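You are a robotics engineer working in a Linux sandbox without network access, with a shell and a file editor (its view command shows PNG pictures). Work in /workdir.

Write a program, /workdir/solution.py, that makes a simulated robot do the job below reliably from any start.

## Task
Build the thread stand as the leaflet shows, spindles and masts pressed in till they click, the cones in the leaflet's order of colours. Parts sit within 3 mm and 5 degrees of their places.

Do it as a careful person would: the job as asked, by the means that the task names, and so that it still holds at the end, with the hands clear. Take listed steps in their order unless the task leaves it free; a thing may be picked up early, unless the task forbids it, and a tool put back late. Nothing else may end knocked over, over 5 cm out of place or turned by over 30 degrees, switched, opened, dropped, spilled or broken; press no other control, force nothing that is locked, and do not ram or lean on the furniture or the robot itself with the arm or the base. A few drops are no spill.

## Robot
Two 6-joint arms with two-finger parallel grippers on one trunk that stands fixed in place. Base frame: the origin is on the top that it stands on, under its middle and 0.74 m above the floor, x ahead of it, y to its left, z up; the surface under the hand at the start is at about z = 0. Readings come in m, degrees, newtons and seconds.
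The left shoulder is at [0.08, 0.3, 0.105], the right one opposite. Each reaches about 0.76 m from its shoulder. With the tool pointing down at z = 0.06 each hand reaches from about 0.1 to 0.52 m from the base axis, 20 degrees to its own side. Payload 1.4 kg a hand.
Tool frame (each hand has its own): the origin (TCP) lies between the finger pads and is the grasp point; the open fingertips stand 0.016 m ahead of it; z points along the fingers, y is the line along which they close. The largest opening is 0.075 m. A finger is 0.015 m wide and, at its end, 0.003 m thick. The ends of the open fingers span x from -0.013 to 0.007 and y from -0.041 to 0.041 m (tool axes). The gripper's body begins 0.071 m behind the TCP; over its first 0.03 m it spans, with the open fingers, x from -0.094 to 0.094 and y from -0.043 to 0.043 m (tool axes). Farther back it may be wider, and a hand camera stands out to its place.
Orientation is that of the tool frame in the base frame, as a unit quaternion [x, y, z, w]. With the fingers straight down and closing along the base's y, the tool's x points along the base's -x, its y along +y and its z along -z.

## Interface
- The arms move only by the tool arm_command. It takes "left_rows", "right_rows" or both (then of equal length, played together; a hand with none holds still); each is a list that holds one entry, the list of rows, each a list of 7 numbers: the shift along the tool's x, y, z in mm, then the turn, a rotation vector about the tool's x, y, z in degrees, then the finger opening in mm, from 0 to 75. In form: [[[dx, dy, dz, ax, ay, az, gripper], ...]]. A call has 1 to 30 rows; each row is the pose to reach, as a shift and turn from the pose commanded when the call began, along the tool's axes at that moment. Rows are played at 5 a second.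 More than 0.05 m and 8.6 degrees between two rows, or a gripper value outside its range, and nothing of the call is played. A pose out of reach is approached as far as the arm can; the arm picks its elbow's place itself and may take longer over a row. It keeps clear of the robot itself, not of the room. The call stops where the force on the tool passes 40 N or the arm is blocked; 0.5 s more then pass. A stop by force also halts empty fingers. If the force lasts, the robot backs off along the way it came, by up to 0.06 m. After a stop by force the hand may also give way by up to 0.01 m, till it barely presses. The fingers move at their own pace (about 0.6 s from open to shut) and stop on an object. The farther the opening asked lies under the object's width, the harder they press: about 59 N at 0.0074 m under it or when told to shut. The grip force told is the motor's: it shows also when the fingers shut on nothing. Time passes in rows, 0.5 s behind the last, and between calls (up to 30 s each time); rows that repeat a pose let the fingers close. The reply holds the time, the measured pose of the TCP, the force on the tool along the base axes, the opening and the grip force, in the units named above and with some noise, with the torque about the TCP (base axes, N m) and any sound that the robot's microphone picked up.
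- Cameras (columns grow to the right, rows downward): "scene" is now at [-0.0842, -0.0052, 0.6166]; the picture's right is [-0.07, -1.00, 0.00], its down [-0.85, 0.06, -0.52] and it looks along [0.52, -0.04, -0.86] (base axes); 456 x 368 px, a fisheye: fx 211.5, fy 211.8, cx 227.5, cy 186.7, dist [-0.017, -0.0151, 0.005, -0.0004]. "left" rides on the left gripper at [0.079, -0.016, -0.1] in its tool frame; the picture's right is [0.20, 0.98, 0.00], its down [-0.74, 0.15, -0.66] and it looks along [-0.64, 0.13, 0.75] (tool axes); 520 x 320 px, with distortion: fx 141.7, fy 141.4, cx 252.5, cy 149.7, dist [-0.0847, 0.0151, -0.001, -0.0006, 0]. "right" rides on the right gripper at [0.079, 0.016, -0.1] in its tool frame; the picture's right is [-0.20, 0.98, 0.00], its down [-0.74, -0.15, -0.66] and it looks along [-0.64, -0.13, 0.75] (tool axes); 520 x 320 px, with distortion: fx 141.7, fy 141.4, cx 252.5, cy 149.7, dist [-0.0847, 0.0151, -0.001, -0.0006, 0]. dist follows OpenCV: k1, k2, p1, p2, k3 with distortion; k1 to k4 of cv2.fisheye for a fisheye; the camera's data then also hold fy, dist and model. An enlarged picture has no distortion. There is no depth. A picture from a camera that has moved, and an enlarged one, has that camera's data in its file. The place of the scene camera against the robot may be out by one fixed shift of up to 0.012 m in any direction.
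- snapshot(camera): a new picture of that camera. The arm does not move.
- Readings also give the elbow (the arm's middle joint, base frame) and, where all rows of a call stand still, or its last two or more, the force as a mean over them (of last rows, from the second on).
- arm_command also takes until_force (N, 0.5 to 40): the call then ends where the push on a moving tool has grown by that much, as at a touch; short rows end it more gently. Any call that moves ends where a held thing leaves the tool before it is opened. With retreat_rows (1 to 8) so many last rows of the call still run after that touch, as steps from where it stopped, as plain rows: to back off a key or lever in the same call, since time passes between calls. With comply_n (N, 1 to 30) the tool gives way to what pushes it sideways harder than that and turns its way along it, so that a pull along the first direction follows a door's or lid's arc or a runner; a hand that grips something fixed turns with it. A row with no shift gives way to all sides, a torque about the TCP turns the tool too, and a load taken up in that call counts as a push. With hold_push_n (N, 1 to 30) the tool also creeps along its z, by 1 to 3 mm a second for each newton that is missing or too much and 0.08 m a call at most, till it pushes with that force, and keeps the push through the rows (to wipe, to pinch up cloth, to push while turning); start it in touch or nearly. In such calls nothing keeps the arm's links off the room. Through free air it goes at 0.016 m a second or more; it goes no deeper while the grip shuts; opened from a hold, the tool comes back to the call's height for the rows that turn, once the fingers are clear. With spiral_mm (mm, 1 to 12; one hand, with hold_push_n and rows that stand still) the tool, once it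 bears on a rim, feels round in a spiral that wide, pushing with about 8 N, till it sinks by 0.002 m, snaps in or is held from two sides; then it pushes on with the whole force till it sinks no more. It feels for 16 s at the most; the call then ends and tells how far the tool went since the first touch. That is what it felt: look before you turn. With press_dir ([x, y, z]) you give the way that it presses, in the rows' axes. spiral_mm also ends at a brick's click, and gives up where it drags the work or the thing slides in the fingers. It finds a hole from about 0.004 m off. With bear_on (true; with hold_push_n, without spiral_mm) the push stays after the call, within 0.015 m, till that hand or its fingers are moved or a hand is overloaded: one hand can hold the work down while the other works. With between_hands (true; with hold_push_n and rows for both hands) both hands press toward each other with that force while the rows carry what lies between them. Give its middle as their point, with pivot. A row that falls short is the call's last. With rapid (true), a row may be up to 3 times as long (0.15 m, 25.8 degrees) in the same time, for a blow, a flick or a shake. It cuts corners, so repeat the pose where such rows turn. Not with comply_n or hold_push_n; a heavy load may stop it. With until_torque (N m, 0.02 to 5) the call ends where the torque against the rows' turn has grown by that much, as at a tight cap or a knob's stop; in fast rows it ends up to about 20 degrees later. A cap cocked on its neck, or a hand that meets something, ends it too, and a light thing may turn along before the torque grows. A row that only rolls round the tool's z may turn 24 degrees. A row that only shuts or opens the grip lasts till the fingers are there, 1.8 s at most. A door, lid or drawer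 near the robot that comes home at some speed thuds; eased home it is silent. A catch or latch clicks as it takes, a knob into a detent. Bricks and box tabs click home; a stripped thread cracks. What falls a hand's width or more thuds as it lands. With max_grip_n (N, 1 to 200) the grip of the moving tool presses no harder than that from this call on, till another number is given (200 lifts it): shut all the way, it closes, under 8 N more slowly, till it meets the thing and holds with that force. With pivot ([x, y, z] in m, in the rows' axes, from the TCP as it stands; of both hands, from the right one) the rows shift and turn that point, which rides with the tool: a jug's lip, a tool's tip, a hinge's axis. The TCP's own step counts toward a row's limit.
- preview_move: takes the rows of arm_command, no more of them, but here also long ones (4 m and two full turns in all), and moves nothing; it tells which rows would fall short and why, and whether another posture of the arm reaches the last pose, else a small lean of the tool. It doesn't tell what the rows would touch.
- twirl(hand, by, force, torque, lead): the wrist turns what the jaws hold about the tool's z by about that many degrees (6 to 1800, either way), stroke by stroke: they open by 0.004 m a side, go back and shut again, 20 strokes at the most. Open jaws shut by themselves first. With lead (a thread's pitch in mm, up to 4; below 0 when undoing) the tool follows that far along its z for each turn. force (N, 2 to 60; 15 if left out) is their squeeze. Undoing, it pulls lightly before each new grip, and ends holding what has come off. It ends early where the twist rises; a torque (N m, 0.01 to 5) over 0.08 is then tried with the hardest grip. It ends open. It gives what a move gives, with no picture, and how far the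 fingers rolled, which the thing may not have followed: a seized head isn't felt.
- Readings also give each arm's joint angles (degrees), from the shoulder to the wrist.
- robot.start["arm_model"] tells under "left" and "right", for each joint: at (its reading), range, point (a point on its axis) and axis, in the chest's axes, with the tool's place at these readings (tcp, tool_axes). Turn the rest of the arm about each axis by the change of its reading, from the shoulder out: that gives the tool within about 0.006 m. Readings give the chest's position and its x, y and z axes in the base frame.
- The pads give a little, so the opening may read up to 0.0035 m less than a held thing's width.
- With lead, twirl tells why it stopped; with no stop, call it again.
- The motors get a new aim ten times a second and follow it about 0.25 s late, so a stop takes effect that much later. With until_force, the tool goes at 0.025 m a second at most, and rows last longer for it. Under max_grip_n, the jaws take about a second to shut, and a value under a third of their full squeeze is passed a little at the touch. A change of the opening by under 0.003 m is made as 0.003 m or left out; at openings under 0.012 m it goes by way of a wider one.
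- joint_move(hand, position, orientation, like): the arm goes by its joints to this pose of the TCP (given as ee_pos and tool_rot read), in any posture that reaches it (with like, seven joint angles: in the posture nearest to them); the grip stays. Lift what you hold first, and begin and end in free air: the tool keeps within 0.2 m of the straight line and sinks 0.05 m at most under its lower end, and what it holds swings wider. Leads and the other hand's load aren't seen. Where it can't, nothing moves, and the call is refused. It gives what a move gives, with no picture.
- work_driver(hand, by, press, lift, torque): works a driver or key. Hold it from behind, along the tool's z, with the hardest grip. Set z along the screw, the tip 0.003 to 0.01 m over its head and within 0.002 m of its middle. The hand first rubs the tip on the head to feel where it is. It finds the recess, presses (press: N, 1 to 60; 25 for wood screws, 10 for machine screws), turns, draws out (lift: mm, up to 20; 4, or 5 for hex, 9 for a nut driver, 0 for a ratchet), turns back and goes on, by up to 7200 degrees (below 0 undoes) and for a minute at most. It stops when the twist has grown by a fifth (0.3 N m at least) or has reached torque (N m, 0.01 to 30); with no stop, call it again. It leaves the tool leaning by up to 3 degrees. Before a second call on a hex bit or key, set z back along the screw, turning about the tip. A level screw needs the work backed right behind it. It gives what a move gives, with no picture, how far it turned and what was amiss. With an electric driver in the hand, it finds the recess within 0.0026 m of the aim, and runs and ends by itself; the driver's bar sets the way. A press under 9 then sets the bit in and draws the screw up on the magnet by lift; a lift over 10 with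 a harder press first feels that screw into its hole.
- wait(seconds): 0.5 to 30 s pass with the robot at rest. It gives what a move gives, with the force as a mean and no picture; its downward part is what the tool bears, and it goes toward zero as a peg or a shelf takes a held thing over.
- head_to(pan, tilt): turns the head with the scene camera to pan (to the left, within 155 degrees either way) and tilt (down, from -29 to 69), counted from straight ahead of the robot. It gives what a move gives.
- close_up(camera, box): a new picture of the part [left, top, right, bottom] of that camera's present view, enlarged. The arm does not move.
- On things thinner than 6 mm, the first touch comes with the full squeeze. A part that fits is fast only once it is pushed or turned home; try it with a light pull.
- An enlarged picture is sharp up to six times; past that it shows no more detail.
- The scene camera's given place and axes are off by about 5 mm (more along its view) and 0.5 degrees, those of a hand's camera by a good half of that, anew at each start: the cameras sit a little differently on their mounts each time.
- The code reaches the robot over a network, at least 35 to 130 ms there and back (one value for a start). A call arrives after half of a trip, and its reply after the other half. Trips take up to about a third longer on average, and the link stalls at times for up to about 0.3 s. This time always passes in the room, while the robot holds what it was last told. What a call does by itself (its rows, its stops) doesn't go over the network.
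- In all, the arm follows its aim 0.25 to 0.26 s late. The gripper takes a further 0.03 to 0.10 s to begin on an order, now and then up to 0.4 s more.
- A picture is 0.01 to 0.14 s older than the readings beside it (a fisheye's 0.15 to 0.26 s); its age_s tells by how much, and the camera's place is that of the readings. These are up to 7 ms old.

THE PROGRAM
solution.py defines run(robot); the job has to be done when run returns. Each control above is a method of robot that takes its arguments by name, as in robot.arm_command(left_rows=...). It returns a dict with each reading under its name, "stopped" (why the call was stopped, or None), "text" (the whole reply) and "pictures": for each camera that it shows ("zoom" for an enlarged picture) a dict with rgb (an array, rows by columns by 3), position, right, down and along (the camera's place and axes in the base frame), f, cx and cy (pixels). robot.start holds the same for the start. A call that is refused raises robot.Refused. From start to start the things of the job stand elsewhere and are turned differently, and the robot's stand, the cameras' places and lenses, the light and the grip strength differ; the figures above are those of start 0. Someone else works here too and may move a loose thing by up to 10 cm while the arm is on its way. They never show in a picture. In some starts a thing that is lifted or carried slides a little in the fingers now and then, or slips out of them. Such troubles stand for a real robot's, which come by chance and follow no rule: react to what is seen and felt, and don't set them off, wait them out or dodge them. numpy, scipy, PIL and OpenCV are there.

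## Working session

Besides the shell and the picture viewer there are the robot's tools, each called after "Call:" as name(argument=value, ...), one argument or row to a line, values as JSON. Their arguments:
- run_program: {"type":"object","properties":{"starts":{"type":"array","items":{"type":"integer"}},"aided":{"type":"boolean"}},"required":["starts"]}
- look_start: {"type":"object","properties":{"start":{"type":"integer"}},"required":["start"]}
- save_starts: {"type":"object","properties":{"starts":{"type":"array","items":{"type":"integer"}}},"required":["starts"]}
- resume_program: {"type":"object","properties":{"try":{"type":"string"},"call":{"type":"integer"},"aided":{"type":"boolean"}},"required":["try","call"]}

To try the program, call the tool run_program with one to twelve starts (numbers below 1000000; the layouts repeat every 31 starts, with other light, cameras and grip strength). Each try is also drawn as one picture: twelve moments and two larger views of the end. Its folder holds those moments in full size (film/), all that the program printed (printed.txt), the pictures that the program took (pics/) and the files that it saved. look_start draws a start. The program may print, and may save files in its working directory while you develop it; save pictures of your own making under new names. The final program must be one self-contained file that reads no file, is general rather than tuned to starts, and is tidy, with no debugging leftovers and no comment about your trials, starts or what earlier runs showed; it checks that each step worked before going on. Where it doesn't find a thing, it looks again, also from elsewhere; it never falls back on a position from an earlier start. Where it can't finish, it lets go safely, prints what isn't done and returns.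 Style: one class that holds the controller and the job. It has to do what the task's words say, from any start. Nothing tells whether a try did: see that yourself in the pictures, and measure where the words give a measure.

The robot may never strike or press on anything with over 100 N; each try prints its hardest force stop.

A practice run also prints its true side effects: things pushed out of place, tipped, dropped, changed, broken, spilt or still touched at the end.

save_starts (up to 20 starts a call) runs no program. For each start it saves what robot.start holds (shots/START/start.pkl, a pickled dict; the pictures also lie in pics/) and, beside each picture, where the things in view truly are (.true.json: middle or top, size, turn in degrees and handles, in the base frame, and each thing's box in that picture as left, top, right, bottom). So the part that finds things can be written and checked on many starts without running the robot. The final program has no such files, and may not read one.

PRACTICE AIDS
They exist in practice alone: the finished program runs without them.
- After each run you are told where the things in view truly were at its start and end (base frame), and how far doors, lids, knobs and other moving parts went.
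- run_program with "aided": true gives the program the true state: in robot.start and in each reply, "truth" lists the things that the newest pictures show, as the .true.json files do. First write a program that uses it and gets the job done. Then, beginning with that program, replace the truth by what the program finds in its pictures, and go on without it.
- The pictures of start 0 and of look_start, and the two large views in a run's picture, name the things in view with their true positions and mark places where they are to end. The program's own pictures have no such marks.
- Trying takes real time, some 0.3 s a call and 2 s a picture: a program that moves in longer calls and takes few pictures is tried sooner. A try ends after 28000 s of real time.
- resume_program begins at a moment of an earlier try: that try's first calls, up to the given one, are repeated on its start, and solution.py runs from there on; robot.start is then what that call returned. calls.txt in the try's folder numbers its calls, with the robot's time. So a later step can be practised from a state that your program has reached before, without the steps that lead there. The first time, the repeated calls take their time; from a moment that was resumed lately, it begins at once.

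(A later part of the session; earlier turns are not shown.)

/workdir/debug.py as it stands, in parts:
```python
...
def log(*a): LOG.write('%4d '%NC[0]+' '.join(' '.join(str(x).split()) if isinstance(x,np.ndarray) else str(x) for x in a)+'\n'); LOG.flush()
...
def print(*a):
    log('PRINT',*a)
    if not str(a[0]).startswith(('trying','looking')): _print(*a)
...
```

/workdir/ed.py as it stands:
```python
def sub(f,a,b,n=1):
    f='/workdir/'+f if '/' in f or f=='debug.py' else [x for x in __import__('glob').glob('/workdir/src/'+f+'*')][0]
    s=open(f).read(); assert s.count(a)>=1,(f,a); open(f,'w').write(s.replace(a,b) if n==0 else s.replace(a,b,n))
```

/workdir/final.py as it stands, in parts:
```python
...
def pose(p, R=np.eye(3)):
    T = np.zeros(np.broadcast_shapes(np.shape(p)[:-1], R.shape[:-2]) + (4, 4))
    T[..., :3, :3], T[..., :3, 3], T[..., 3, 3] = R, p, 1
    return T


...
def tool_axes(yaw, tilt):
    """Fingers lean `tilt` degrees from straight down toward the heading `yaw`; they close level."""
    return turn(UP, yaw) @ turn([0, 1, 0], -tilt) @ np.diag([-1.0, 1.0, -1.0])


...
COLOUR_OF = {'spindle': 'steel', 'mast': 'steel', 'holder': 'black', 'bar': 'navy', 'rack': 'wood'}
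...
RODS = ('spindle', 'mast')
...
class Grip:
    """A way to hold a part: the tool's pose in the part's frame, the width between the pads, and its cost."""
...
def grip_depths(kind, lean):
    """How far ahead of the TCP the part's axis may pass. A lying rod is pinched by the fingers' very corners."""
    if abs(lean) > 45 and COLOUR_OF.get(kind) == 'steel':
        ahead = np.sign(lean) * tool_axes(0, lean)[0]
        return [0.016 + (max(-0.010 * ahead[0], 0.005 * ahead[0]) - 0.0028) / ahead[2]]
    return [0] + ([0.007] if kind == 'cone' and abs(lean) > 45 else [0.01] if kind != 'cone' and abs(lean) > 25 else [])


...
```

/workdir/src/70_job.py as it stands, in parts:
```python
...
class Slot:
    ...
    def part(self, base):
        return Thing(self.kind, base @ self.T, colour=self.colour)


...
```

```bash
cd /workdir && cat src/50_fit.py src/55_find.py
```

```text
# ---------------------------------------------------------------- fitting solids to pictures

THREADS = ('red', 'yellow', 'blue', 'white', 'green')


def above(x, limit, width):
    return np.clip(0.5 + (x - limit) / (2 * width), 0, 1)


def likeness(view, colour):
    """For each pixel, how well it agrees with a colour (0 to 1)."""
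    if colour not in view.maps:
        n = np.log((cv2.GaussianBlur(view.rgb.astype(np.float32), (0, 0), 1.0) + 3) / (np.float32(view.white) + 3))
        a, b, light = n[..., 0] - n[..., 1], n[..., 2] - n[..., 1], n.max(-1)
        tests = {'red': [(a + b, 0.25, 0.1), (a, 0.3, 0.08)],
                 'yellow': [(-a - b, 0.22, 0.08), (a, 0.04, 0.05), (-b, 0.38, 0.08)],
                 'green': [(-a, -0.02, 0.05), (-b, 0.2, 0.08)],
                 'blue': [(a + b, 0.27, 0.06), (b, 0.3, 0.08)],
                 'navy': [(-a - b, -0.33, 0.05), (b - a, 0.22, 0.08)],
                 'white': [(a - b, -0.2, 0.05), (b - a, -0.15, 0.05), (-abs(a + b), -0.15, 0.05), (light, -1.0, 0.1)],
                 'black': [(a - b, -0.22, 0.06), (b - a, -0.17, 0.06), (-abs(a + b), -0.2, 0.06), (-light, 0.85, 0.2)],
                 'wood': [(a, 0.195, 0.025), (-b, 0.2, 0.04), (b, -0.55, 0.05)]}
        view.maps[colour] = np.min([above(*test) for test in tests[colour]], axis=0).astype(np.float32)
    return view.maps[colour]


def silhouette(view, things, grow=0.0):
    mask = np.zeros((view.h, view.w), np.uint8)
    for thing in things:
        for solid in thing.solids:
            p = apply(inverse(view.T) @ thing.T, solid.corners)
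            if p[:, 2].max() > 0.02:
                uv = p[:, :2] / np.maximum(p[:, 2:], 0.01) * view.f + view.c
                hull = cv2.convexHull(np.round(uv * 4).astype(np.int32))
                cv2.fillConvexPoly(mask, hull, 1, shift=2)
    return cv2.dilate(mask, disc(grow)) if grow else mask


def hidden(view, thing, others):
    """The pixels where the robot or other things may stand before this one."""
    toward = (view.eye - thing.centre) * [1, 1, 0]
    before = [o for o in others if o.kind in SHAPES and o.kind not in ('base', 'rack')
              and (o.centre - thing.centre) @ toward > 0.005 * np.linalg.norm(toward)]
    return silhouette(view, view.cover + before, 0.0012 / max(view.pixel_size(thing.centre), 1e-4))


def painted(thing):
    """The solids that have the thing's colour: a cone's card tube has not."""
    return thing.solids[1:2] if thing.kind == 'cone' else thing.solids


def contour(view, thing, count):
    """Points on the thing's outline in the picture: places in the room, pixels, outward normals."""
    starts, ends, normals = [], [], []
    for solid in painted(thing):
        P = apply(thing.T, solid.corners)
        uv = view.project(P)
        ring = cv2.convexHull(uv.astype(np.float32), returnPoints=False).ravel()
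        side = uv[np.roll(ring, -1)] - uv[ring]
        starts.append(P[ring])
        ends.append(P[np.roll(ring, -1)])
        normals.append(np.c_[side[:, 1], -side[:, 0]])
    starts, ends, normals = np.vstack(starts), np.vstack(ends), np.vstack(normals)
    lengths = np.linalg.norm(normals, axis=1) + 1e-9
    share = np.r_[0, np.cumsum(lengths)]
    at = np.interp((np.arange(count) + 0.5) / count * share[-1], share, np.arange(len(share)))
    k = np.minimum(at.astype(int), len(lengths) - 1)
    P, normals = starts[k] + (at - k)[:, None] * (ends[k] - starts[k]), normals[k] / lengths[k, None]
    uv = view.project(P)
    outer = sample(silhouette(view, [thing]), (uv + 2.2 * normals)[None])[0] < 0.3
    return P[outer], uv[outer], normals[outer]


def evidence(view, thing, uv, normals, step, half, mask):
    """For each outline point and each step along its normal, how much it looks like the thing's edge."""
    offsets = np.arange(-half - 5, half + 6) * step
    along = np.array([-2, -1, 0, 1, 2])[:, None, None, None] * np.c_[-normals[:, 1], normals[:, 0]][:, None]
    width = max(1.0, 0.0007 / view.pixel_size(thing.centre))
    at = uv[:, None] + offsets[:, None] * normals[:, None] + along * width
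    image = cv2.GaussianBlur(view.rgb.astype(np.float32), (0, 0), max(0.6, 0.6 * step))
    rgb = sample(image, at).mean(0)
    change = np.linalg.norm(np.gradient(rgb, axis=1), axis=-1) / min(step, 1.0)
    level = ndimage.uniform_filter1d(rgb.mean(-1), 7, axis=1) + 25
    table = change / (ndimage.maximum_filter1d(change, 7, axis=1) + 0.035 * level)
    if thing.colour != 'steel':
        own = ndimage.uniform_filter1d(sample(likeness(view, thing.colour), at).mean(0), 5, axis=1)
        inside, outside = np.roll(own, 3, axis=1), np.roll(own, -3, axis=1)
        table = 0.55 * table * inside * (1 - 0.6 * outside) + 0.55 * (inside - outside)
    blind = (sample(mask, at[2]) > 0.2) | (at[2] < 1).any(-1) | (at[2] > [view.w - 2, view.h - 2]).any(-1)
    blind = ndimage.maximum_filter1d(blind, 3, axis=1)
    return table[:, 5:-5], ~blind[:, 5:-5]


def motions(shift, turns, axes=np.eye(3), about=None, centre=None):
    """Rows of small motions: shifts (m) along and turns (degrees) round the axes, for `fit`."""
    rows = np.zeros((6, 6))
    rows[:3, :3], rows[3:, 3:] = (axes * shift).T, (axes * np.radians(turns)).T
    if about is not None:
        rows[3:, :3] = np.cross(rows[3:, 3:], centre - about)
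    return rows[abs(rows).sum(1) > 0]


def fit(thing, views, spread, others=(), levels=3):
    """The thing where its outline lies best in the views. `spread` holds the motions of its middle that are
    likely, one deviation each. The result's `match` tells how well it fits, `seen` how much of it shows, and
    `drift` how far off it appears in the view that has `doubts`."""
    random = np.random.default_rng(0)
    masks = [hidden(view, thing, others) for view in views]
    middle = thing.T @ pose(thing.middle)
    spreads = [np.vstack([spread, np.c_[view.doubts, np.zeros((3, 3))]]) for view in views]
    x, half = np.zeros(len(spread) + 3), 36

    def moved(motion):
        return thing.at(nudged(middle, motion) @ pose(-thing.middle))

    for width in (1.0, 0.3, 0.1)[:levels]:
        tables, slopes, shown, weights = [], [], [], []
        for view, mask, likely in zip(views, masks, spreads):
            now = moved(x @ likely)
            P, uv, normals = contour(view, now, 150)
            moves = likely[:, None, :3] + np.cross(likely[:, None, 3:], P - now.centre)
            slope = ((view.project(P + 0.05 * moves) - uv) * normals).sum(-1) / 0.05
            step = max(0.5, 3 * width * np.linalg.norm(slope, axis=0).max(initial=0) / half)
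            table, visible = evidence(view, now, uv, normals, step, half, mask)
            for other in others:
                if other.kind in ('base', 'rack') and thing.colour == 'steel':
                    visible[other.distance(P) < 0] = False
            if visible[:, half].sum() < 6:
                continue
            sector = (np.arctan2(normals[:, 1], normals[:, 0]) / np.pi * 5 + 5).astype(int)
            weight = np.bincount(sector)[sector] ** -0.4
            tables.append(np.where(visible, table, 0.25 if thing.colour == 'steel' else 0.3))
            slopes.append(slope / step)
            shown.append(visible)
            weights.append(weight / weight.sum())
        if not tables:
            return moved(x[:-3] @ spread)
        table, slope, weight = np.vstack(tables), np.hstack(slopes), np.concatenate(weights)
        table[:, [0, -1]] = 0
        rows = np.arange(len(table)) * table.shape[1]
        pool = np.zeros((1, len(x)))
        for size in 1.3 * width * 0.62 ** np.arange(10):
            steps = random.normal(size=(900, len(x))) * size * (random.random((900, len(x))) < 0.6) * slope.any(1)
            pool = np.vstack([pool, pool[random.integers(len(pool), size=900)] + steps])
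            at = np.clip(pool @ slope + half, 0, 2 * half - 1e-3)
            cell, flat = at.astype(int), table.ravel()
            values = flat[rows + cell] * (cell + 1 - at) + flat[rows + cell + 1] * (at - cell)
            order = np.argsort(((x + pool) ** 2).sum(1) / 2 - 60 * values @ weight)
            pool = pool[order[:24]]
        visible = np.vstack(shown)[np.arange(len(table)), np.round(at[order[0]]).astype(int)] * weight
        x = x + pool[0]
    now = moved(x[:-3] @ spread)
    now.drift = x[-3:] @ sum(view.doubts for view in views)
    now.match, now.seen = values[order[0]] @ visible / (visible.sum() + 0.05), visible.sum() / len(views)
    return now


# ---------------------------------------------------------------- finding things

# The workplace, in the frame of the base as it is found: the mat, the leaflet behind it, and the room that
# the neighbours' work takes beside it.
MAT = Block((-0.17, 0.385), (-0.35, 0.365), (-BASE_Z, MAT_Z - BASE_Z))
OWN_AREA = Block((-0.34, 0.385), (-0.385, 0.57), (-BASE_Z, -BASE_Z))
TILES = grid([-0.22, -0.03, 0.16], [-0.28, -0.09, 0.1, 0.29, 0.47], -0.018).reshape(-1, 3)
LEAFLET = Block((-0.003, 0), (-0.216, 0.216), (0, 0.305))
LEAFLET_PLACE = pose([0.173, 0, MAT_Z - BASE_Z], turn([0, 1, 0], 33))
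NEIGHBOURS = [(pose([0.06, -0.396, -BASE_Z], turn([0, 1, 0], 33)), Block((0, 0.1), (-0.5, 0), (0, 0.31))),
              (np.eye(4), Block((-0.22, 0.3), (-0.9, -0.4), (-BASE_Z, 0.04))),
              (np.eye(4), Block((-0.4, 0), (0.61, 1.1), (-BASE_Z, 0.1))),
              (np.eye(4), Block((0, 0.4), (0.61, 1.1), (-BASE_Z, 0.26)))]
BAR_REST = [Block((-0.146, -0.098), (y - 0.008, y + 0.008), (MAT_Z - BASE_Z, -0.012)) for y in (-0.1, 0.1)] + [
    Block((-0.129, -0.115), (-0.1, 0.1), (MAT_Z - BASE_Z, -0.02))]
BAR_ON_REST = pose([-0.122, 0, -0.012])
RACK_SOCKETS = [(kind, np.array([0.042 * k, 0, 0.014])) for k, kind in zip(range(-3, 4), ['spindle'] * 5 + ['mast'] * 2)]
LEAFLET_CONES = np.array([[[0, y - 0.0142 * k, z - 0.0021 * k] for k in range(5)]
                          for y, z in ((-0.125, 0.212), (-0.0225, 0.074))])
RODS = ('spindle', 'mast')
LEAST_MATCH = {'spindle': 0.48, 'mast': 0.48, 'holder': 0.33, 'cone': 0.33, 'bar': 0.4, 'rack': 0.45}
LYING = {'cone': 94.6, 'holder': 105.0, 'spindle': 90.0, 'mast': 90.0}


def base_guesses(view):
    """Poses at which a pale face of the base's size may lie, the likeliest first."""
    step, xs, ys = 0.004, np.arange(0.0, 0.8, 0.004), np.arange(-0.7, 0.7, 0.004)
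    light = np.log(view.sample(grid(xs, ys, BASE_Z))[..., 2] + 20)
    near = grid(*[np.arange(-0.22, 0.221, step)] * 2, BASE_Z - 0.01)
    guesses = []
    for yaw in range(-40, 41, 8):
        gaps = SHAPES['base'][0].distance(apply(inverse(pose([0, 0, BASE_Z], turn(UP, yaw))), near))
        inside, around = gaps < -0.002, (gaps > 0.004) & (gaps < 0.03)
        score = cv2.filter2D(light, -1, np.float32(inside / inside.sum() - around / around.sum()))
        for i, j in np.argwhere((score == ndimage.maximum_filter(score, 25)) & (score > 0.05)):
            guesses.append((score[i, j], pose([xs[i], ys[j], BASE_Z], turn(UP, yaw))))
    chosen = []
    for _, T in sorted(guesses, key=lambda g: -g[0]):
        if all(gap(T, other)[0] > 0.04 for other in chosen):
            chosen.append(T)
    return chosen[:4]


def level_frame(T):
    """The nearest pose at which the base lies flat on the mat."""
    return pose([*T[:2, 3], BASE_Z], turn(UP, heading(T[:3, 0])))


def white_of(view, frame):
    """The colour in which this camera shows the base's top."""
    P = apply(frame, grid(np.linspace(-0.058, 0.04, 15), np.linspace(-0.16, 0.16, 33)))
    rgb = view.sample(P)[view.shows(P)]
    light = rgb[:, 2]
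    low, high = np.percentile(light, [60, 90])
    return np.median(rgb[(light >= low) & (light <= high)], axis=0)


def patches(view, colour, size, area, known):
    """Points in the room at which patches of a colour show, the strongest first."""
    ground = view.at_height(np.stack(np.meshgrid(np.arange(view.w), np.arange(view.h)), -1), 0.02)
    ahead = (ground - view.eye) @ view.T[:3, 2] > 0
    own = likeness(view, colour) * (ahead & (area.distance(ground) < 0.025))
    own = own * (1 - silhouette(view, view.cover + known, 2))
    pixels = size / view.pixel_size(ground[view.h // 2, view.w // 2])
    strength = cv2.GaussianBlur(own.astype(np.float32), (0, 0), float(np.clip(pixels, 1, 20)))
    peaks = np.argwhere((strength == ndimage.maximum_filter(strength, int(np.clip(3 * pixels, 3, 60)))) & (strength > 0.15))
    return [ground[i, j] for i, j in sorted(peaks, key=lambda p: -strength[p[0], p[1]])]


def resting_turns(kind, yaw):
    if kind in LYING:
        return [np.eye(3)] + [turn(UP, yaw + k) @ turn([0, 1, 0], LYING[kind]) for k in range(0, 360, 45)]
    if kind == 'bar':
        return [turn(UP, yaw + 90) @ turn([0, 1, 0], roll) for roll in (0, 90, 180, 270)]
    return [turn(UP, wrap(yaw, 180))]


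def resting_spread(thing, shift):
    """How a thing at rest may lie otherwise than thought."""
    if thing.kind == 'bar':
        along = thing.T[:3, 1]
        return motions([shift, 2 * shift, 0.006], [4, 3, 2], np.array([unit(cross(along, UP)), along, UP]).T)
    if thing.kind == 'rack':
        return motions([2.5 * shift, shift, 0], [0, 0, 2], thing.T[:3, :3])
    if thing.lean > 45:
        return motions([shift, shift, 0.002], [1.5, 1.5, 1500 * shift])
    if thing.colour == 'steel':
        return motions([0.001, 0.001, 0.0004], [3, 3, 0], about=thing.T[:3, 3], centre=thing.centre)
    return motions([shift, shift, 0.0015], [4, 4, 0] if thing.kind == 'holder' else [1, 1, 0])


def seated(found, part):
    """Whether what was found is this part in its place."""
    return (found.match > LEAST_MATCH[part.kind] and np.linalg.norm(found.centre - part.centre) < 0.004
            and angle_between(found.T[:3, 2], part.T[:3, 2]) < 5)


def coverage(view, thing, others):
    """The share of the thing's visible outline area that has its colour, and that area in pixels."""
    body = silhouette(view, [Thing(thing.kind, thing.T, painted(thing))]) > hidden(view, thing, others)
    return (likeness(view, thing.colour)[body].mean() if body.any() else 0.0), body.sum()


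def eyelet_share(view, bar):
    """How well the bar's white eyelets show where this pose has them; middling if they face away."""
    if unit(view.eye - bar.centre) @ bar.T[:3, 2] < 0.15:
        return 0.4
    rings = np.vstack([Round.ring(bar.height, 0.004, 12) + hole for hole in SPINDLE_HOLES])
    return 1 - view.sample(apply(bar.T, rings)[None], likeness(view, 'navy')).mean()


def identify(part, view, point, others, floor):
    """The part at rest where it best explains the patch of its colour near `point`; None if it doesn't."""
    alike = [o for o in others if o.colour == part.colour or o.kind == 'base' and part.colour in ('white', 'navy')]
    own = (likeness(view, part.colour) > 0.5) & (silhouette(view, view.cover + alike, 2) == 0)
    own = cv2.morphologyEx(own.astype(np.uint8), cv2.MORPH_OPEN, disc(0.0015 / view.pixel_size(point)))
    ground = view.at_height(np.argwhere(own)[:, ::-1], point[2])
    for reach in (1.2, 1.2, 1.1, 1.1, 1.1, 1.1):
        near = ground[np.linalg.norm(ground - point, axis=1) < reach * part.radius]
        if len(near) < 20:
            return None
        point = near.mean(0)
    yaw = heading(np.linalg.eigh(np.cov(near[:, :2].T))[1][:, -1])
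    best = (0, None)
    for R in resting_turns(part.kind, yaw):
        height = floor(point) - ((part.corners - part.middle) @ R.T)[:, 2].min() + (0.006 if part.kind == 'bar' else 0)
        centre = view.at_height(view.project(point), height)
        guess = part.at(pose(centre - R @ part.middle, R))
        found = fit(guess, [view], resting_spread(guess, 0.009), others, 2)
        share, area = coverage(view, found, others)
        score = found.match * (share - 0.4) * area ** 0.5 * (1.15 if found.lean < 45 else 1)
        if part.kind == 'bar':
            score *= 0.3 + eyelet_share(view, found)
        if score > best[0] and share > 0.6 and found.match > 0.38 and found.seen > 0.15:
            best = (score, found)
    return best[1]


def grey_streaks(view, place, rod, known):
    """Pairs of end points of grey streaks of the rod's size on the level of `place`, the clearest first."""
    n = np.log((view.rgb + np.float32(3)) / (np.float32(view.white) + 3))
    free = 1 - silhouette(view, view.cover + known, 2)
    image = np.dstack([0.5 * n.mean(-1), n[..., 0] - n[..., 2], free])
    span, half, streaks = np.arange(-0.15, 0.15, 0.001), round(1000 * rod.corners[:, 0].max()), []
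    for yaw in range(0, 180, 3):
        P = apply(pose(place, turn(UP, yaw)), grid(span[::3], span))
        strips = cv2.blur(view.sample(P, image), (half | 1, 3))
        left, right = (np.roll(strips, k, axis=1) for k in (half + 3, -half - 3))
        contrast = np.minimum(*(np.linalg.norm((strips - side)[..., :2], axis=-1) for side in (left, right)))
        grey = above(-abs(strips[..., 1] - 0.1), -0.3, 0.08) * above(strips[..., 0], -0.85, 0.1)
        clear = np.minimum(contrast / 0.12, 1) * grey * view.shows(P) * (np.minimum(left, right) * strips)[..., 2]
        score = ndimage.uniform_filter1d(clear, round(rod.height / 0.003), axis=0, mode='constant')
        for at in np.argwhere((score == ndimage.maximum_filter(score, (40, 25))) & (score > 0.25)):
            streaks.append((score[tuple(at)], P[tuple(at)] + np.outer([-0.5, 0.5], rod.height * turn(UP, yaw)[:, 0])))
    chosen = []
    for _, ends in sorted(streaks, key=lambda streak: -streak[0]):
        if all(np.linalg.norm((ends - other).mean(0)) > 0.025 for other in chosen):
            chosen.append(ends)
    return chosen[:3]


def laid(rod, eye, ends, supports):
    """The rod between the lines of sight to these ends, at the heights at which both its halves rest on something."""
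    heights = grid(*[np.arange(0.002, 0.07, 0.002)] * 2)[..., :2].reshape(-1, 2, 1)
    ends = eye + (ends - eye) * (heights - eye[2]) / (ends[:, 2:] - eye[2])
    P = np.linspace(ends[:, 0], ends[:, 1], 24, axis=1)
    gaps = np.min([thing.distance(P) for thing in supports], axis=0) - rod.corners[:, 0].max()
    misfit = abs(np.linalg.norm(ends[:, 1] - ends[:, 0], axis=1) - rod.height)
    foot, top = sorted(ends[np.argmin(abs(gaps.reshape(-1, 2, 12).min(2)).sum(1) + 0.1 * misfit)], key=lambda p: p[0])
    return rod.at(pose((foot + top) / 2, swing(UP, top - foot)) @ pose(-rod.middle))


def colour_order(view, leaflet):
    """The cones' colours from left to right in the leaflet's fourth step and in its finished stand, or None."""
    shifts = np.array([[0, y, z] for y, z in product(np.arange(-0.008, 0.0081, 0.001), repeat=2)])
    patch = np.array([[0, y, z] for y, z in product((-0.002, 0, 0.002), (-0.004, -0.002, 0, 0.002, 0.004))])
    P = apply(leaflet, LEAFLET_CONES[:, None, :, None] + shifts[:, None, None] + patch)
    votes = np.stack([view.sample(P, likeness(view, colour)).mean(-1) for colour in THREADS], -1)
    votes[..., THREADS.index('white')] *= 0.5
    orders = np.array(list(permutations(range(5))))
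    scores = votes[:, :, np.arange(5), orders].sum(-1).max(1).sum(0)
    second, best = np.argsort(scores)[-2:]
    return [THREADS[k] for k in orders[best]] if scores[best] > max(4.0, scores[second] + 0.4) else None
```

```bash
cd /workdir && cat ed.py && python3 - <<'E'
from ed import sub
sub('60',"""'holder': (0.034, 0.042),
                'cone': (0.066, 0.076, 0.05, 0.036, 0.022)}""","""'holder': (0.024, 0.032, 0.04),
                'cone': (0.06, 0.07, 0.05, 0.036, 0.022)}""")
sub('60','''    """How far ahead of the TCP the part's axis may pass. A lying rod is pinched by the fingers' very corners."""
    if abs(lean) > 45 and COLOUR_OF.get(kind) == 'steel':
        ahead = np.sign(lean) * tool_axes(0, lean)[0]
        return [0.016 + (max(-0.010 * ahead[0], 0.005 * ahead[0]) - 0.0028) / ahead[2]]
    return [0] + ([0.007] if kind == 'cone' and abs(lean) > 45 else [0.01] if kind != 'cone' and abs(lean) > 25 else [])
''','''    """How far ahead of the TCP the part's axis may pass. A tapered part bears on the fingers' ends, and a lying
    rod is pinched by their very corners."""
    if kind == 'holder':
        return [0.01]
    if kind == 'cone':
        return [0, 0.007] if abs(lean) > 45 else [0.007]
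    if abs(lean) > 45:
        ahead = np.sign(lean) * tool_axes(0, lean)[0]
        return [0.016 + (max(-0.010 * ahead[0], 0.005 * ahead[0]) - 0.0028) / ahead[2]]
    return [0, 0.01] if abs(lean) > 25 else [0]
''')
sub('60','''            for depth in grip_depths(kind, lean) if rank < 2 or abs(lean) > 45 else ():
                T = pose([0, 0, height], tool_axes(0, lean)) @ pose([0 if kind in RODS else 0.002, 0, -depth])
                width = 2 * next(np.interp(height - 0.01, [s.z0, s.z1], [s.r0, s.r1])
                                 for s in part.solids if s.z1 > height - 0.01)
                awkward = min(((abs(lean) - 10) / 20) ** 2, 1 + abs(lean) / 50)
                found.append(Grip(T, width, awkward + 0.5 * rank + 60 * depth + (lean < 0)))
''','''            depths = grip_depths(kind, lean) if rank < 2 or abs(lean) > 45 else []
            for depth in depths:
                T = pose([0, 0, height], tool_axes(0, lean)) @ pose([0 if kind in RODS else 0.002, 0, -depth])
                solid = next(s for s in part.solids if s.z1 > height - 0.006)
                width = 2 * np.interp(height - 0.006, [solid.z0, solid.z1], [solid.r0, solid.r1])
                awkward = min(((abs(lean) - 10) / 20) ** 2, 1 + abs(lean) / 50)
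                found.append(Grip(T, width, awkward + 0.5 * rank + 60 * (depth - depths[0]) + (lean < 0)))
''')
E
grep -n -B14 -A6 "863" runs/015_start12/log.txt | sed -n 1,45p | cut -c1-230
```

```text
def sub(f,a,b,n=1):
    f='/workdir/'+f if '/' in f or f=='debug.py' else [x for x in __import__('glob').glob('/workdir/src/'+f+'*')][0]
    s=open(f).read(); assert s.count(a)>=1,(f,a); open(f,'w').write(s.replace(a,b) if n==0 else s.replace(a,b,n))
730- 854    insp cone d [-0. -0. -0.5] lean 0.7 match 0.57 seen 1.00
731- 854    insp cone d [-0.3 -0.3 0.6] lean 0.4 match 0.59 seen 1.00
732- 854    insp cone d [-0.1 -0. 0.9] lean 0.0 match 0.72 seen 1.00
733- 854    insp mast d [0.1 0. 1.2] lean 0.3 match 0.72 seen 0.79
734- 854    insp mast d [ 0. -0.2 0.5] lean 0.3 match 0.68 seen 0.79
735- 855 ===  bar navy -> the guide bar 1s cost 8.8 left [173. -88. 8.] lean 2 grip 40/14 | take 3.7 p[166. -24. 15.] hd -82 tilt 41 open 46 | put 0.8 p[354. -77. 178.] hd -91 tilt 40
736- 856   resync left True
737- 858   travel left p[159. 24. 72.] hd -82 tilt 41 err [ 1.1 2.3 -1.6] 0.1s
738- 859   reg True [ 0.3 -0.3 0.2] 1
739- 861    fit bar d [-0.8 -0.2 2. ] [ 0.1 -2.5 0.1] m 0.66 s 0.88 dr [-0.6 1.1 1.6] nv 2 c [171.9 -88.5 9.7] lean 4.3 TE [-0.8 0.2 -1.3] 10
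740- 861    fit bar d [-1.5 1.5 3.2] [-0.7 13.8 0.3] m 0.53 s 0.88 dr [-2. 0.9 1. ] nv 2 c [170.5 -87.1 14.4] lean 80.3 TE [-2.2 1.6 3.4] 10
741- 861    fit bar d [-0.7 -0.4 0.8] [ 0.3 -3.5 0. ] m 0.70 s 0.88 dr [0.1 1. 0.3] nv 2 c [171.5 -88.9 10.6] lean 172.2 TE [-1.1 -0.2 -0.4] 10
742- 861    fit bar d [-1.3 1.4 6.1] [-0.7 13.8 0.3] m 0.53 s 0.88 dr [-2. 0.9 1. ] nv 2 c [170.5 -87.1 14.4] lean 99.7 TE [-2.2 1.6 3.4] 10
743- 862   glide [159.8 12.1 60.4] err [-1.5 0.1 -0.3] F [ 0.1 -0.5 1.6] w 46.0
744: 863    TEXT ['stopped in row 6 (left hand): the force on the tool passed its limit at 40 N (the readings are from after the stop); the commanded pose is now the measured one'] w 0.046 0.0355
745: 863 PRINT trying again: the left arm stopped: stopped in row 6 (left hand): the force on the tool passed its limit at 40 N (the readings are from after the stop); the commanded pose is now the measured one
746- 864   fingers 46.0
747- 866   resync left True
748- 868   travel left p[ 8. 667. 289.] hd 98 tilt 33 err [-1.9 0. 0.4] 0.1s
749- 870    insp cone d [ 0.1 -0.2 0.1] lean 0.7 match 0.63 seen 1.00
750- 870    insp cone d [-0.2 0. 0.2] lean 1.3 match 0.70 seen 1.00
751- 870    insp cone d [ 0. -0.1 -0.8] lean 0.2 match 0.58 seen 1.00
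```

```bash
cd /workdir && ls runs/015_start12/dbg | grep -E "^086[0-9]|^087" | head; sed -n 751,790p runs/015_start12/log.txt | grep -v insp | cut -c1-200; grep -n "^863\|^862\|^864" runs/015_start12/calls.txt | cut -c1-400
```

```text
0861_116_bar.jpg
0861_116_bar.pkl
0861_117_bar.jpg
0861_117_bar.pkl
0861_118_bar.jpg
0861_118_bar.pkl
0861_119_bar.jpg
0861_119_bar.pkl
0876_120_bar.jpg
0876_120_bar.pkl
 871 ===  bar navy -> the guide bar 1s cost 8.0 left [172. -88. 11.] lean 4 grip 35/14 | take 1.8 p[162. 4. 18.] hd -78 tilt 36 open 37 | put 1.3 p[355. -49. 178.] hd -91 tilt 35
 873   travel left p[153. 47. 78.] hd -78 tilt 36 err [ 0.5 0.4 -0.4] 0.1s
 874   reg True [0.6 0. 0.3] 2
 876    fit bar d [-0.4 -0.5 0.8] [ 0.6 -3.6 0.2] m 0.69 s 0.91 dr [0.1 1.3 0.5] nv 2 c [171.3 -88.8 11.7] lean 7.8 TE [-1.4 -0.1 0.7] 10
 876    fit bar d [-2. 3.5 4. ] [-1.2 16.2 0.2] m 0.54 s 0.90 dr [-1.2 0.5 0.6] nv 2 c [169.3 -85.4 17.4] lean 81.5 TE [-3.4 3.3 6.4] 10
 876    fit bar d [ 0.1 -0.1 -0.5] [ 0.1 -2.1 -0. ] m 0.70 s 0.91 dr [0.2 0.6 0.3] nv 2 c [171.6 -88.9 11.2] lean 170.0 TE [-1.1 -0.2 0.2] 10
 876    fit bar d [-2. 3.4 7.4] [-1.2 16.2 0.2] m 0.54 s 0.90 dr [-1.2 0.5 0.6] nv 2 c [169.3 -85.4 17.4] lean 98.5 TE [-3.4 3.3 6.4] 10
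 877   glide [153.7 36. 64.8] err [-0.4 0.6 -1.1] F [0.5 0.3 1.7] w 38.0
 878   glide [160.5 3.6 19.3] err [-0.5 1.1 0.9] F [0.1 2.2 2.2] w 38.0
 878   settle 0 [ 0.5 -1.1 -0.9]
 879   fingers 21.3
 880   glide [163. 3.9 61.3] err [ 1.1 -0.9 -0.2 1.1 -0.9 -1.2] F [-0.6 0.6 -3.6] w 21.3
 881   travel left p[355. -49. 216.] hd -91 tilt 36 err [-1.1 -2.1 3.6] 0.0s
 882   reg True [ 0.9 1.4 -0.2] 3
 884    fit bar d [ 0.6 -4.1 -0. ] [-0.9 0.2 0.1] m 0.80 s 0.78 dr [ 0.3 -0. 0.1] nv 2 c [ 354.1 -146.4 210.2] lean 1.5 TE [-1. 0.3 0.2] 1
 885   AIM the guide bar
 886   reg True [ 0. 0.1 -0.1] 1
 888    fit bar d [ 0.3 -0.4 -0.5] [ 0. -0. 0.] m 0.80 s 0.78 dr [0.2 0.1 0. ] nv 2 c [ 354.7 -146.8 209.7] lean 1.4 TE [-0.3 -0.1 -0.3] 1
 889   glide [354.2 -44.7 203.8] err [ 0.7 -2. -3. 1. -2. -3.3] F [ 2.9 -2.4 2. ] w 21.3
 890   reg True [-0.5 -0.6 -0.1] 4
 892    fit bar d [ 0.1 -0.1 -0.1] [-0. -0.1 -0. ] m 0.79 s 0.77 dr [0.5 0.1 0.1] nv 2 c [ 353.9 -144.4 188.7] lean 0.3 TE [-0.2 0.3 -1.3] 0
 900   settle 8 [-3.1 -0.1 -0.2 -1.9 -0.1 1.2]
 901   reg True [ 0.2 0. -0.4] 1
 903    fit bar d [-0.4 -0. -0. ] [ 0. 0.1 -0.1] m 0.78 s 0.78 dr [-0.3 -0. -0. ] nv 2 c [ 356.1 -141.5 191. ] lean 0.7 TE [-0. 0.3 -1. ] 1
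 908   settle 5 [ 0.3 0.1 -0.3 0.2 0.1 -0. ]
 909   reg True [ 0.1 -0. 0.8] 3
 911    fit bar d [0.1 0.2 0.3] [ 0. -0. 0.1] m 0.79 s 0.78 dr [ 0.4 -0. 0. ] nv 2 c [ 353.7 -141.6 193.4] lean 0.3 TE [-1.4 0.1 -0.6] 1
 912   glide [354.2 -44.8 189.7] err [ 0.7 -1. -2.1 1. -1. -1.7] F [ 1.1 -1.1 -0.1] w 21.3
 913   glide [354.2 -44.8 182.2] err [ 1.5 -1.6 0.5 1.6 -1.6 -0.6] F [ 3.7 -2.7 2.5] w 21.3
 914   fingers 46.3
 915   glide [356.6 -3.8 244.5] err [-0.1 -0.7 1.1] F [-2.8 1.7 -2.9] w 46.3
 917   travel left p[ 8. 667. 289.] hd 98 tilt 33 err [-0.4 -0.1 -0.4] 0.1s
862:862 969.3 s arm_command
863:863 971.1 s arm_command
864:864 972.0 s arm_command
```

View /workdir/runs/015_start12/dbg/0861_116_bar.jpg

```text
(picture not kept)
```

```bash
cd /workdir && awk '$1>=745 && $1<=850' runs/015_start0/log.txt | grep -v insp | cut -c1-190 | head -70
```

```text
 745   glide [ 350.3 -268.9 216.2] err [ 0.4 2.3 -0.6] F [-2.1 0.4 -1.3] w 35.0
 746   travel right p[ 8. -667. 289.] hd -98 tilt 33 err [-0.8 3.6 1.2] 0.0s
 752   track FAILED
 754 ===  bar navy -> the guide bar 6s cost 15.3 right [287. -56. 16.] lean 97 grip 90/6 | take 8.9 p[285. -56. 26.] hd -3 tilt 7 open 21 | put 2.9 p[361. -97. 170.] hd 0 tilt 90
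 756   travel right p[276. -56. 100.] hd -3 tilt 7 err [ 2.1 -0.9 0.6] 0.1s
 757   reg True [-1.8 0.7 0.4] 6
 759    fit bar d [-0.3 0. 0.6] [-0.1 -2.4 0. ] m 0.73 s 0.76 dr [-0.7 0.2 -0.2] nv 2 c [286.3 -56.1 16.4] lean 99.3 TE [ 1.4 -0.1 -0.6] 90
 759    fit bar d [-0.5 -0.1 0.9] [ 0.2 -2.8 0.2] m 0.73 s 0.75 dr [-0.5 0.2 -0.5] nv 2 c [286.2 -56.3 16.7] lean 99.6 TE [ 1.3 -0.3 -0.3] 90
 759    fit bar d [-0. -0. 0.] [ 0. 0. -0.] m 0.73 s 0.75 dr [-0.7 0.1 -0.2] nv 2 c [286.2 -56.3 16.7] lean 99.6 TE [ 1.3 -0.3 -0.3] 90
 759    fit bar d [-4.5 -0.2 2.1] [-0.1 -1.9 -0.1] m 0.45 s 0.77 dr [-1.4 0.4 -0.3] nv 2 c [281.8 -56.5 18.9] lean 168.5 TE [-3.1 -0.5 1.9] 90
 759    fit bar d [ 0. 0. -0.] [-0. 0.1 -0. ] m 0.73 s 0.75 dr [-0.8 0.4 -0.1] nv 2 c [286.2 -56.3 16.7] lean 80.5 TE [ 1.3 -0.3 -0.3] 90
 759    fit bar d [-4.2 -0.2 2.2] [-0.1 -1.9 -0.1] m 0.45 s 0.77 dr [-1.4 0.4 -0.3] nv 2 c [281.8 -56.5 18.9] lean 11.5 TE [-3.1 -0.5 1.9] 90
 760   glide [277.1 -56. 82.2] err [ 0.2 -0.7 -1.8] F [0.6 1. 1. ] w 20.9
 761   glide [283.8 -56.3 26.3] err [-1.6 0.6 0.3] F [0.2 0.1 0.8] w 20.9
 762   settle 1 [1.4 0. 1. ]
 763   fingers 11.8
 764   glide [281.8 -57.1 64.8] err [ 0.3 -0.9 -1.8 0.2 -0.9 -3.8] F [-0.2 1.2 -2.7] w 11.8
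 766   travel right p[362. -96. 206.] hd 1 tilt 90 err [-0.6 0.7 0.3] 0.2s
 767   reg True [ 0.1 -1.3 -0.8] 4
 769    fit bar d [ 0.5 1. -0.5] [0.3 0.6 0.2] m 0.82 s 0.52 dr [-0.1 0. -0. ] nv 2 c [370.6 -96.6 204.9] lean 0.7 TE [ 0.6 -0.8 -0.1] 179
 770   track FAILED
 770   AIM the guide bar
 771   reg True [ 0. 0. -0.] 0
 773    fit bar d [ 0.1 0. -0.2] [-0. 0.4 -0. ] m 0.82 s 0.51 dr [ 0.1 -0. 0. ] nv 2 c [370.7 -96.5 204.7] lean 1.0 TE [ 0.6 -0.8 -0.3] 179
 774   glide [361.2 -97. 192.6] err [-0.2 1.4 1.2 0.8 1.4 0.6] F [-0.1 0.5 1.3] w 11.8
 775   reg True [ 0. -0.4 -0.4] 1
 777    fit bar d [ 0.3 0.6 -0.1] [-0.1 0.4 -0.2] m 0.86 s 0.53 dr [0. 0. 0.] nv 2 c [371.2 -95.2 192.4] lean 0.3 TE [ 0.2 -0.5 -0.6] 180
 785   settle 8 [-0.2 0.1 1. 1. 0.1 0.2]
 786   reg True [-0.4 -0.2 0.3] 2
 788    fit bar d [ 0.1 -0.1 -0.1] [0. 0. 0.] m 0.83 s 0.53 dr [ 0. -0. -0.] nv 2 c [370. -97.2 191.6] lean 0.4 TE [ 1. -0.5 -0.4] 180
 796   settle 8 [-2.2 0.4 0.7 0.9 0.4 0.9]
 797   reg True [ 0.3 -0.1 -0.1] 1
 799    fit bar d [-0.4 0.5 -0.2] [-0. 0.2 0.2] m 0.85 s 0.52 dr [-0. -0. 0.] nv 2 c [371.3 -96.8 190.9] lean 0.3 TE [ 0.2 -0.1 -1.1] 179
 806   settle 7 [ 0.4 -0.3 -0.2 0.4 -0.3 -0.3]
 807   reg True [-0.2 0.2 0.1] 1
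 809    fit bar d [-0.1 -0.5 0. ] [-0. -0. -0.1] m 0.84 s 0.52 dr [0. 0. 0.] nv 2 c [369.9 -96.8 192.4] lean 0.2 TE [ 0.9 -0.1 -0.6] 179
 810   glide [361.1 -97.5 178.8] err [0.1 1.4 0.1 0.5 1.4 1. ] F [-1. 0.4 0.2] w 11.8
 811   glide [361.1 -97.5 171.3] err [ 0.2 1.2 -1.2 0.2 1.2 -0.1] F [0.9 0.2 0.8] w 11.8
 812   fingers 36.9
 813   glide [361.8 -96.2 244.5] err [ 0.3 1.7 -8.5] F [ 0.8 0. -2.9] w 36.9
 815   travel right p[ 8. -667. 289.] hd -98 tilt 33 err [-1.9 2.4 1.9] 0.1s
 821   track FAILED
 823    fit bar d [ -0. 0.2 -16.3] [-0.9 0.3 0. ] m 0.01 s 0.90 dr [0. 0. 0.] nv 1 c [370.6 -96.5 153.7] lean 0.9 TE none
 825 found bar navy [ 434.5 -431.5 22.2] lean 90 match 0.71 seen 0.99 TE [ 11.5 -9.9 -13.8] 85
 825 ===  bar navy -> the guide bar 0s cost 7.4 right [ 435. -431. 22.] lean 90 grip 90/6 | take 0.8 p[ 434. -432. 27.] hd 46 tilt 5 open 36 | put 3.2 p[366. -96. 170.] hd -5 tilt 90
 826   travel right p[ 430. -436. 102.] hd 46 tilt 5 err [-1.1 0.3 0.8] 0.0s
 827   reg True [ 0.4 -0. -0.2] 1
 829    fit bar d [-1.3 7.9 5.7] [3.3 0.1 2.6] m 0.45 s 0.60 dr [-0.3 0.8 -0.2] nv 2 c [ 433. -423.7 28.1] lean 87.0 TE [10. -2.2 -7.9] 85
 829    fit bar d [-10.3 8.5 11.7] [ 3.5 -8.3 9. ] m 0.79 s 0.49 dr [0.4 0.5 0.2] nv 2 c [ 423.6 -423.7 33.6] lean 92.9 TE [ 0.6 -2.1 -2.4] 85
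 829    fit bar d [ 0.1 -0. 0. ] [-0.2 -0.2 0.2] m 0.78 s 0.49 dr [-0.2 0.2 0.1] nv 2 c [ 423.7 -423.7 33.6] lean 93.1 TE [ 0.6 -2.1 -2.4] 85
 829    fit bar d [ 2.5 -1.4 -2.3] [ 0.6 -0.9 1.2] m 0.54 s 0.51 dr [ 0.4 -0.2 -0. ] nv 2 c [ 426.1 -425.2 31.3] lean 9.9 TE [ 3. -3.6 -4.7] 85
 829    fit bar d [-0.2 0.1 0.2] [ 0. -0. 0.1] m 0.79 s 0.49 dr [-0.2 0.2 0.1] nv 2 c [ 423.5 -423.6 33.8] lean 86.9 TE [ 0.4 -2.1 -2.2] 85
 829    fit bar d [ 2.3 -1.6 -2.3] [ 0.6 -0.9 1.2] m 0.54 s 0.51 dr [ 0.4 -0.2 -0. ] nv 2 c [ 426.1 -425.2 31.3] lean 170.1 TE [ 3. -3.6 -4.7] 85
 830   travel right p[ 412. -430. 118.] hd 29 tilt 9 err [-1.5 2.3 -1.5] 0.0s
 831   reg True [ 0.1 -0.7 -0.1] 4
 833    fit bar d [ 0.3 -0.3 -0.2] [-0.5 -0.3 -0.2] m 0.77 s 0.70 dr [ 0.1 -0.3 0.2] nv 2 c [ 423.8 -423.8 33.4] lean 93.7 TE [ 0.7 -2.2 -2.6] 85
 833    fit bar d [ 0.2 -0.2 -0.1] [-0.5 -0.4 -0.2] m 0.78 s 0.70 dr [0.6 0.1 0.7] nv 2 c [ 423.6 -423.7 33.5] lean 93.8 TE [ 0.6 -2.1 -2.5] 85
 833    fit bar d [-0.2 0.1 0.2] [-0.1 -0.3 0.1] m 0.76 s 0.70 dr [ 0.5 -0.2 0.7] nv 2 c [ 423.4 -423.6 33.7] lean 94.1 TE [ 0.4 -2. -2.3] 85
 833    fit bar d [ 3. -1.9 -2.6] [-1.4 -1.5 -0.3] m 0.48 s 0.72 dr [ 0.4 -0.4 0.2] nv 2 c [ 426.6 -425.5 30.8] lean 9.9 TE [ 3.5 -3.9 -5.2] 85
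 833    fit bar d [-0.2 0.1 0.1] [-0.1 -0.3 0.1] m 0.76 s 0.70 dr [ 0.4 -0. 0.6] nv 2 c [ 423.5 -423.7 33.6] lean 86.0 TE [ 0.5 -2.1 -2.4] 85
 833    fit bar d [ 2.6 -1.6 -2.6] [-1.4 -1.5 -0.3] m 0.48 s 0.72 dr [ 0.4 -0.4 0.2] nv 2 c [ 426.6 -425.5 30.8] lean 170.1 TE [ 3.5 -3.9 -5.2] 85
 834   glide [ 415. -428.9 99.1] err [-3.1 -0.1 -2.1] F [-1.8 0.4 0.6] w 36.9
 835   glide [ 422.5 -424.7 43.5] err [-2.9 -0.9 3.2] F [ 0.4 -0.4 1.5] w 36.9
 837   settle 2 [0.4 0.2 0.2]
 838   fingers 11.8
 839   glide [ 422.9 -425.1 83.6] err [-1.1 1.9 -2.4 -0.8 1.6 -2.2] F [ 0.6 -0.8 -1.1] w 11.8
 841   travel right p[361. -97. 206.] hd 0 tilt 90 err [-0.1 1.2 0.4] 0.2s
 842   reg True [-0.8 0.4 0.6] 2
 844    fit bar d [-1. 2.5 -0.5] [0.4 0.4 0.1] m 0.82 s 0.51 dr [-0.1 0. -0.1] nv 2 c [368.8 -92.8 206.5] lean 0.5 TE [-0.2 -0.1 -0.5] 1
 845   track FAILED
```

```bash
cd /workdir && python3 - <<'E'
import glob,re
for d in sorted(glob.glob('runs/01*_start*')):
    try: L=open(d+'/log.txt').read().split('\n')
    except: continue
    last=''; n=0; prev=[]
    for i,l in enumerate(L):
        if '===' in l or 'TAKE' in l: last=l; n+=1
        if 'TEXT' in l and 'left the tool' in l:
            print(d[5:],l[:5],n,re.sub(r'\s+',' ',last)[5:100],'|| prev:',re.sub(r'\s+',' ',L[i-1])[:40],'||',l[l.find('in row'):][:12], 'thud' in l)
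    print(d[5:],'n',n,end='; ')
E
```

```text
010_start10 n 0; 011_start10 n 1; 011_start11  494  12 === FILL cone 2 yellow || prev:  493 fingers 37.7 || in row 5 (le False
011_start11 n 12; 011_start12  410  8 === FILL holder 3 black || prev:  409 glide [ 451.7 -146. 87.2] err [ 0.  || in row 8 (ri False
011_start12 n 8; 011_start2 n 18; 011_start7 n 1; 012_start10 n 60; 012_start11 n 19; 012_start12 n 18; 012_start2 n 18; 013_start10 n 0; 014_start0 n 19; 014_start1 n 19; 014_start10 n 22; 014_start12 n 30; 014_start14  249  6 === holder black -> holder 1 1s cost 3.6 left [488. 175. 31.] lean 1 grip 20/34 | take 0.0 p[48 || prev:  248 settle 0 [-0.4 -0.7 -0.9] || in row 1 (le False
014_start14  267  7 === holder black -> holder 1 1s cost 3.6 left [448. 56. 31.] lean 0 grip 20/34 | take 0.0 p[448 || prev:  266 settle 1 [ 1.2 -0.9 -1. ] || in row 1 (le False
014_start14 n 25; 014_start18 n 20; 014_start19 n 21; 014_start4  266  6 === holder black -> holder 1 1s cost 3.6 left [460. 66. 30.] lean 0 grip 20/34 | take 0.0 p[460 || prev:  265 settle 1 [ 0.1 -0.5 -1.3] || in row 1 (le False
014_start4 n 20; 014_start7 n 19; 015_start0 n 24; 015_start12  251  6 === holder black -> holder 1 1s cost 3.6 left [473. 41. 31.] lean 0 grip 20/33 | take 0.0 p[472 || prev:  250 glide [473. 41.1 80.2] err [ 0. 0.  || in row 1 (le False
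015_start12  527  15 === cone blue -> cone 3 0s cost 1.5 right [243. 94. 53.] lean 1 grip 25/65 | take 0.0 p[242. 93 || prev:  526 fingers 36.9 || in row 5 (ri False
015_start12 n 22; 015_start14 n 20; 015_start19 n 20; 015_start2 n 7; 015_start3 n 7; 015_start4 n 20; 015_start6  166  7 === mast steel -> mast 1 0s cost 1.4 right [ 495. -339. 104.] lean 0 grip 30/115 | take 0.0 p[  || prev:  165 glide [ 494.6 -340.1 173.9] err [ 0 || in row 5 (ri False
015_start6 n 7; 015_start8 n 7; 016_start12 n 3; 016_start19 n 3; 016_start4 n 3; 
```

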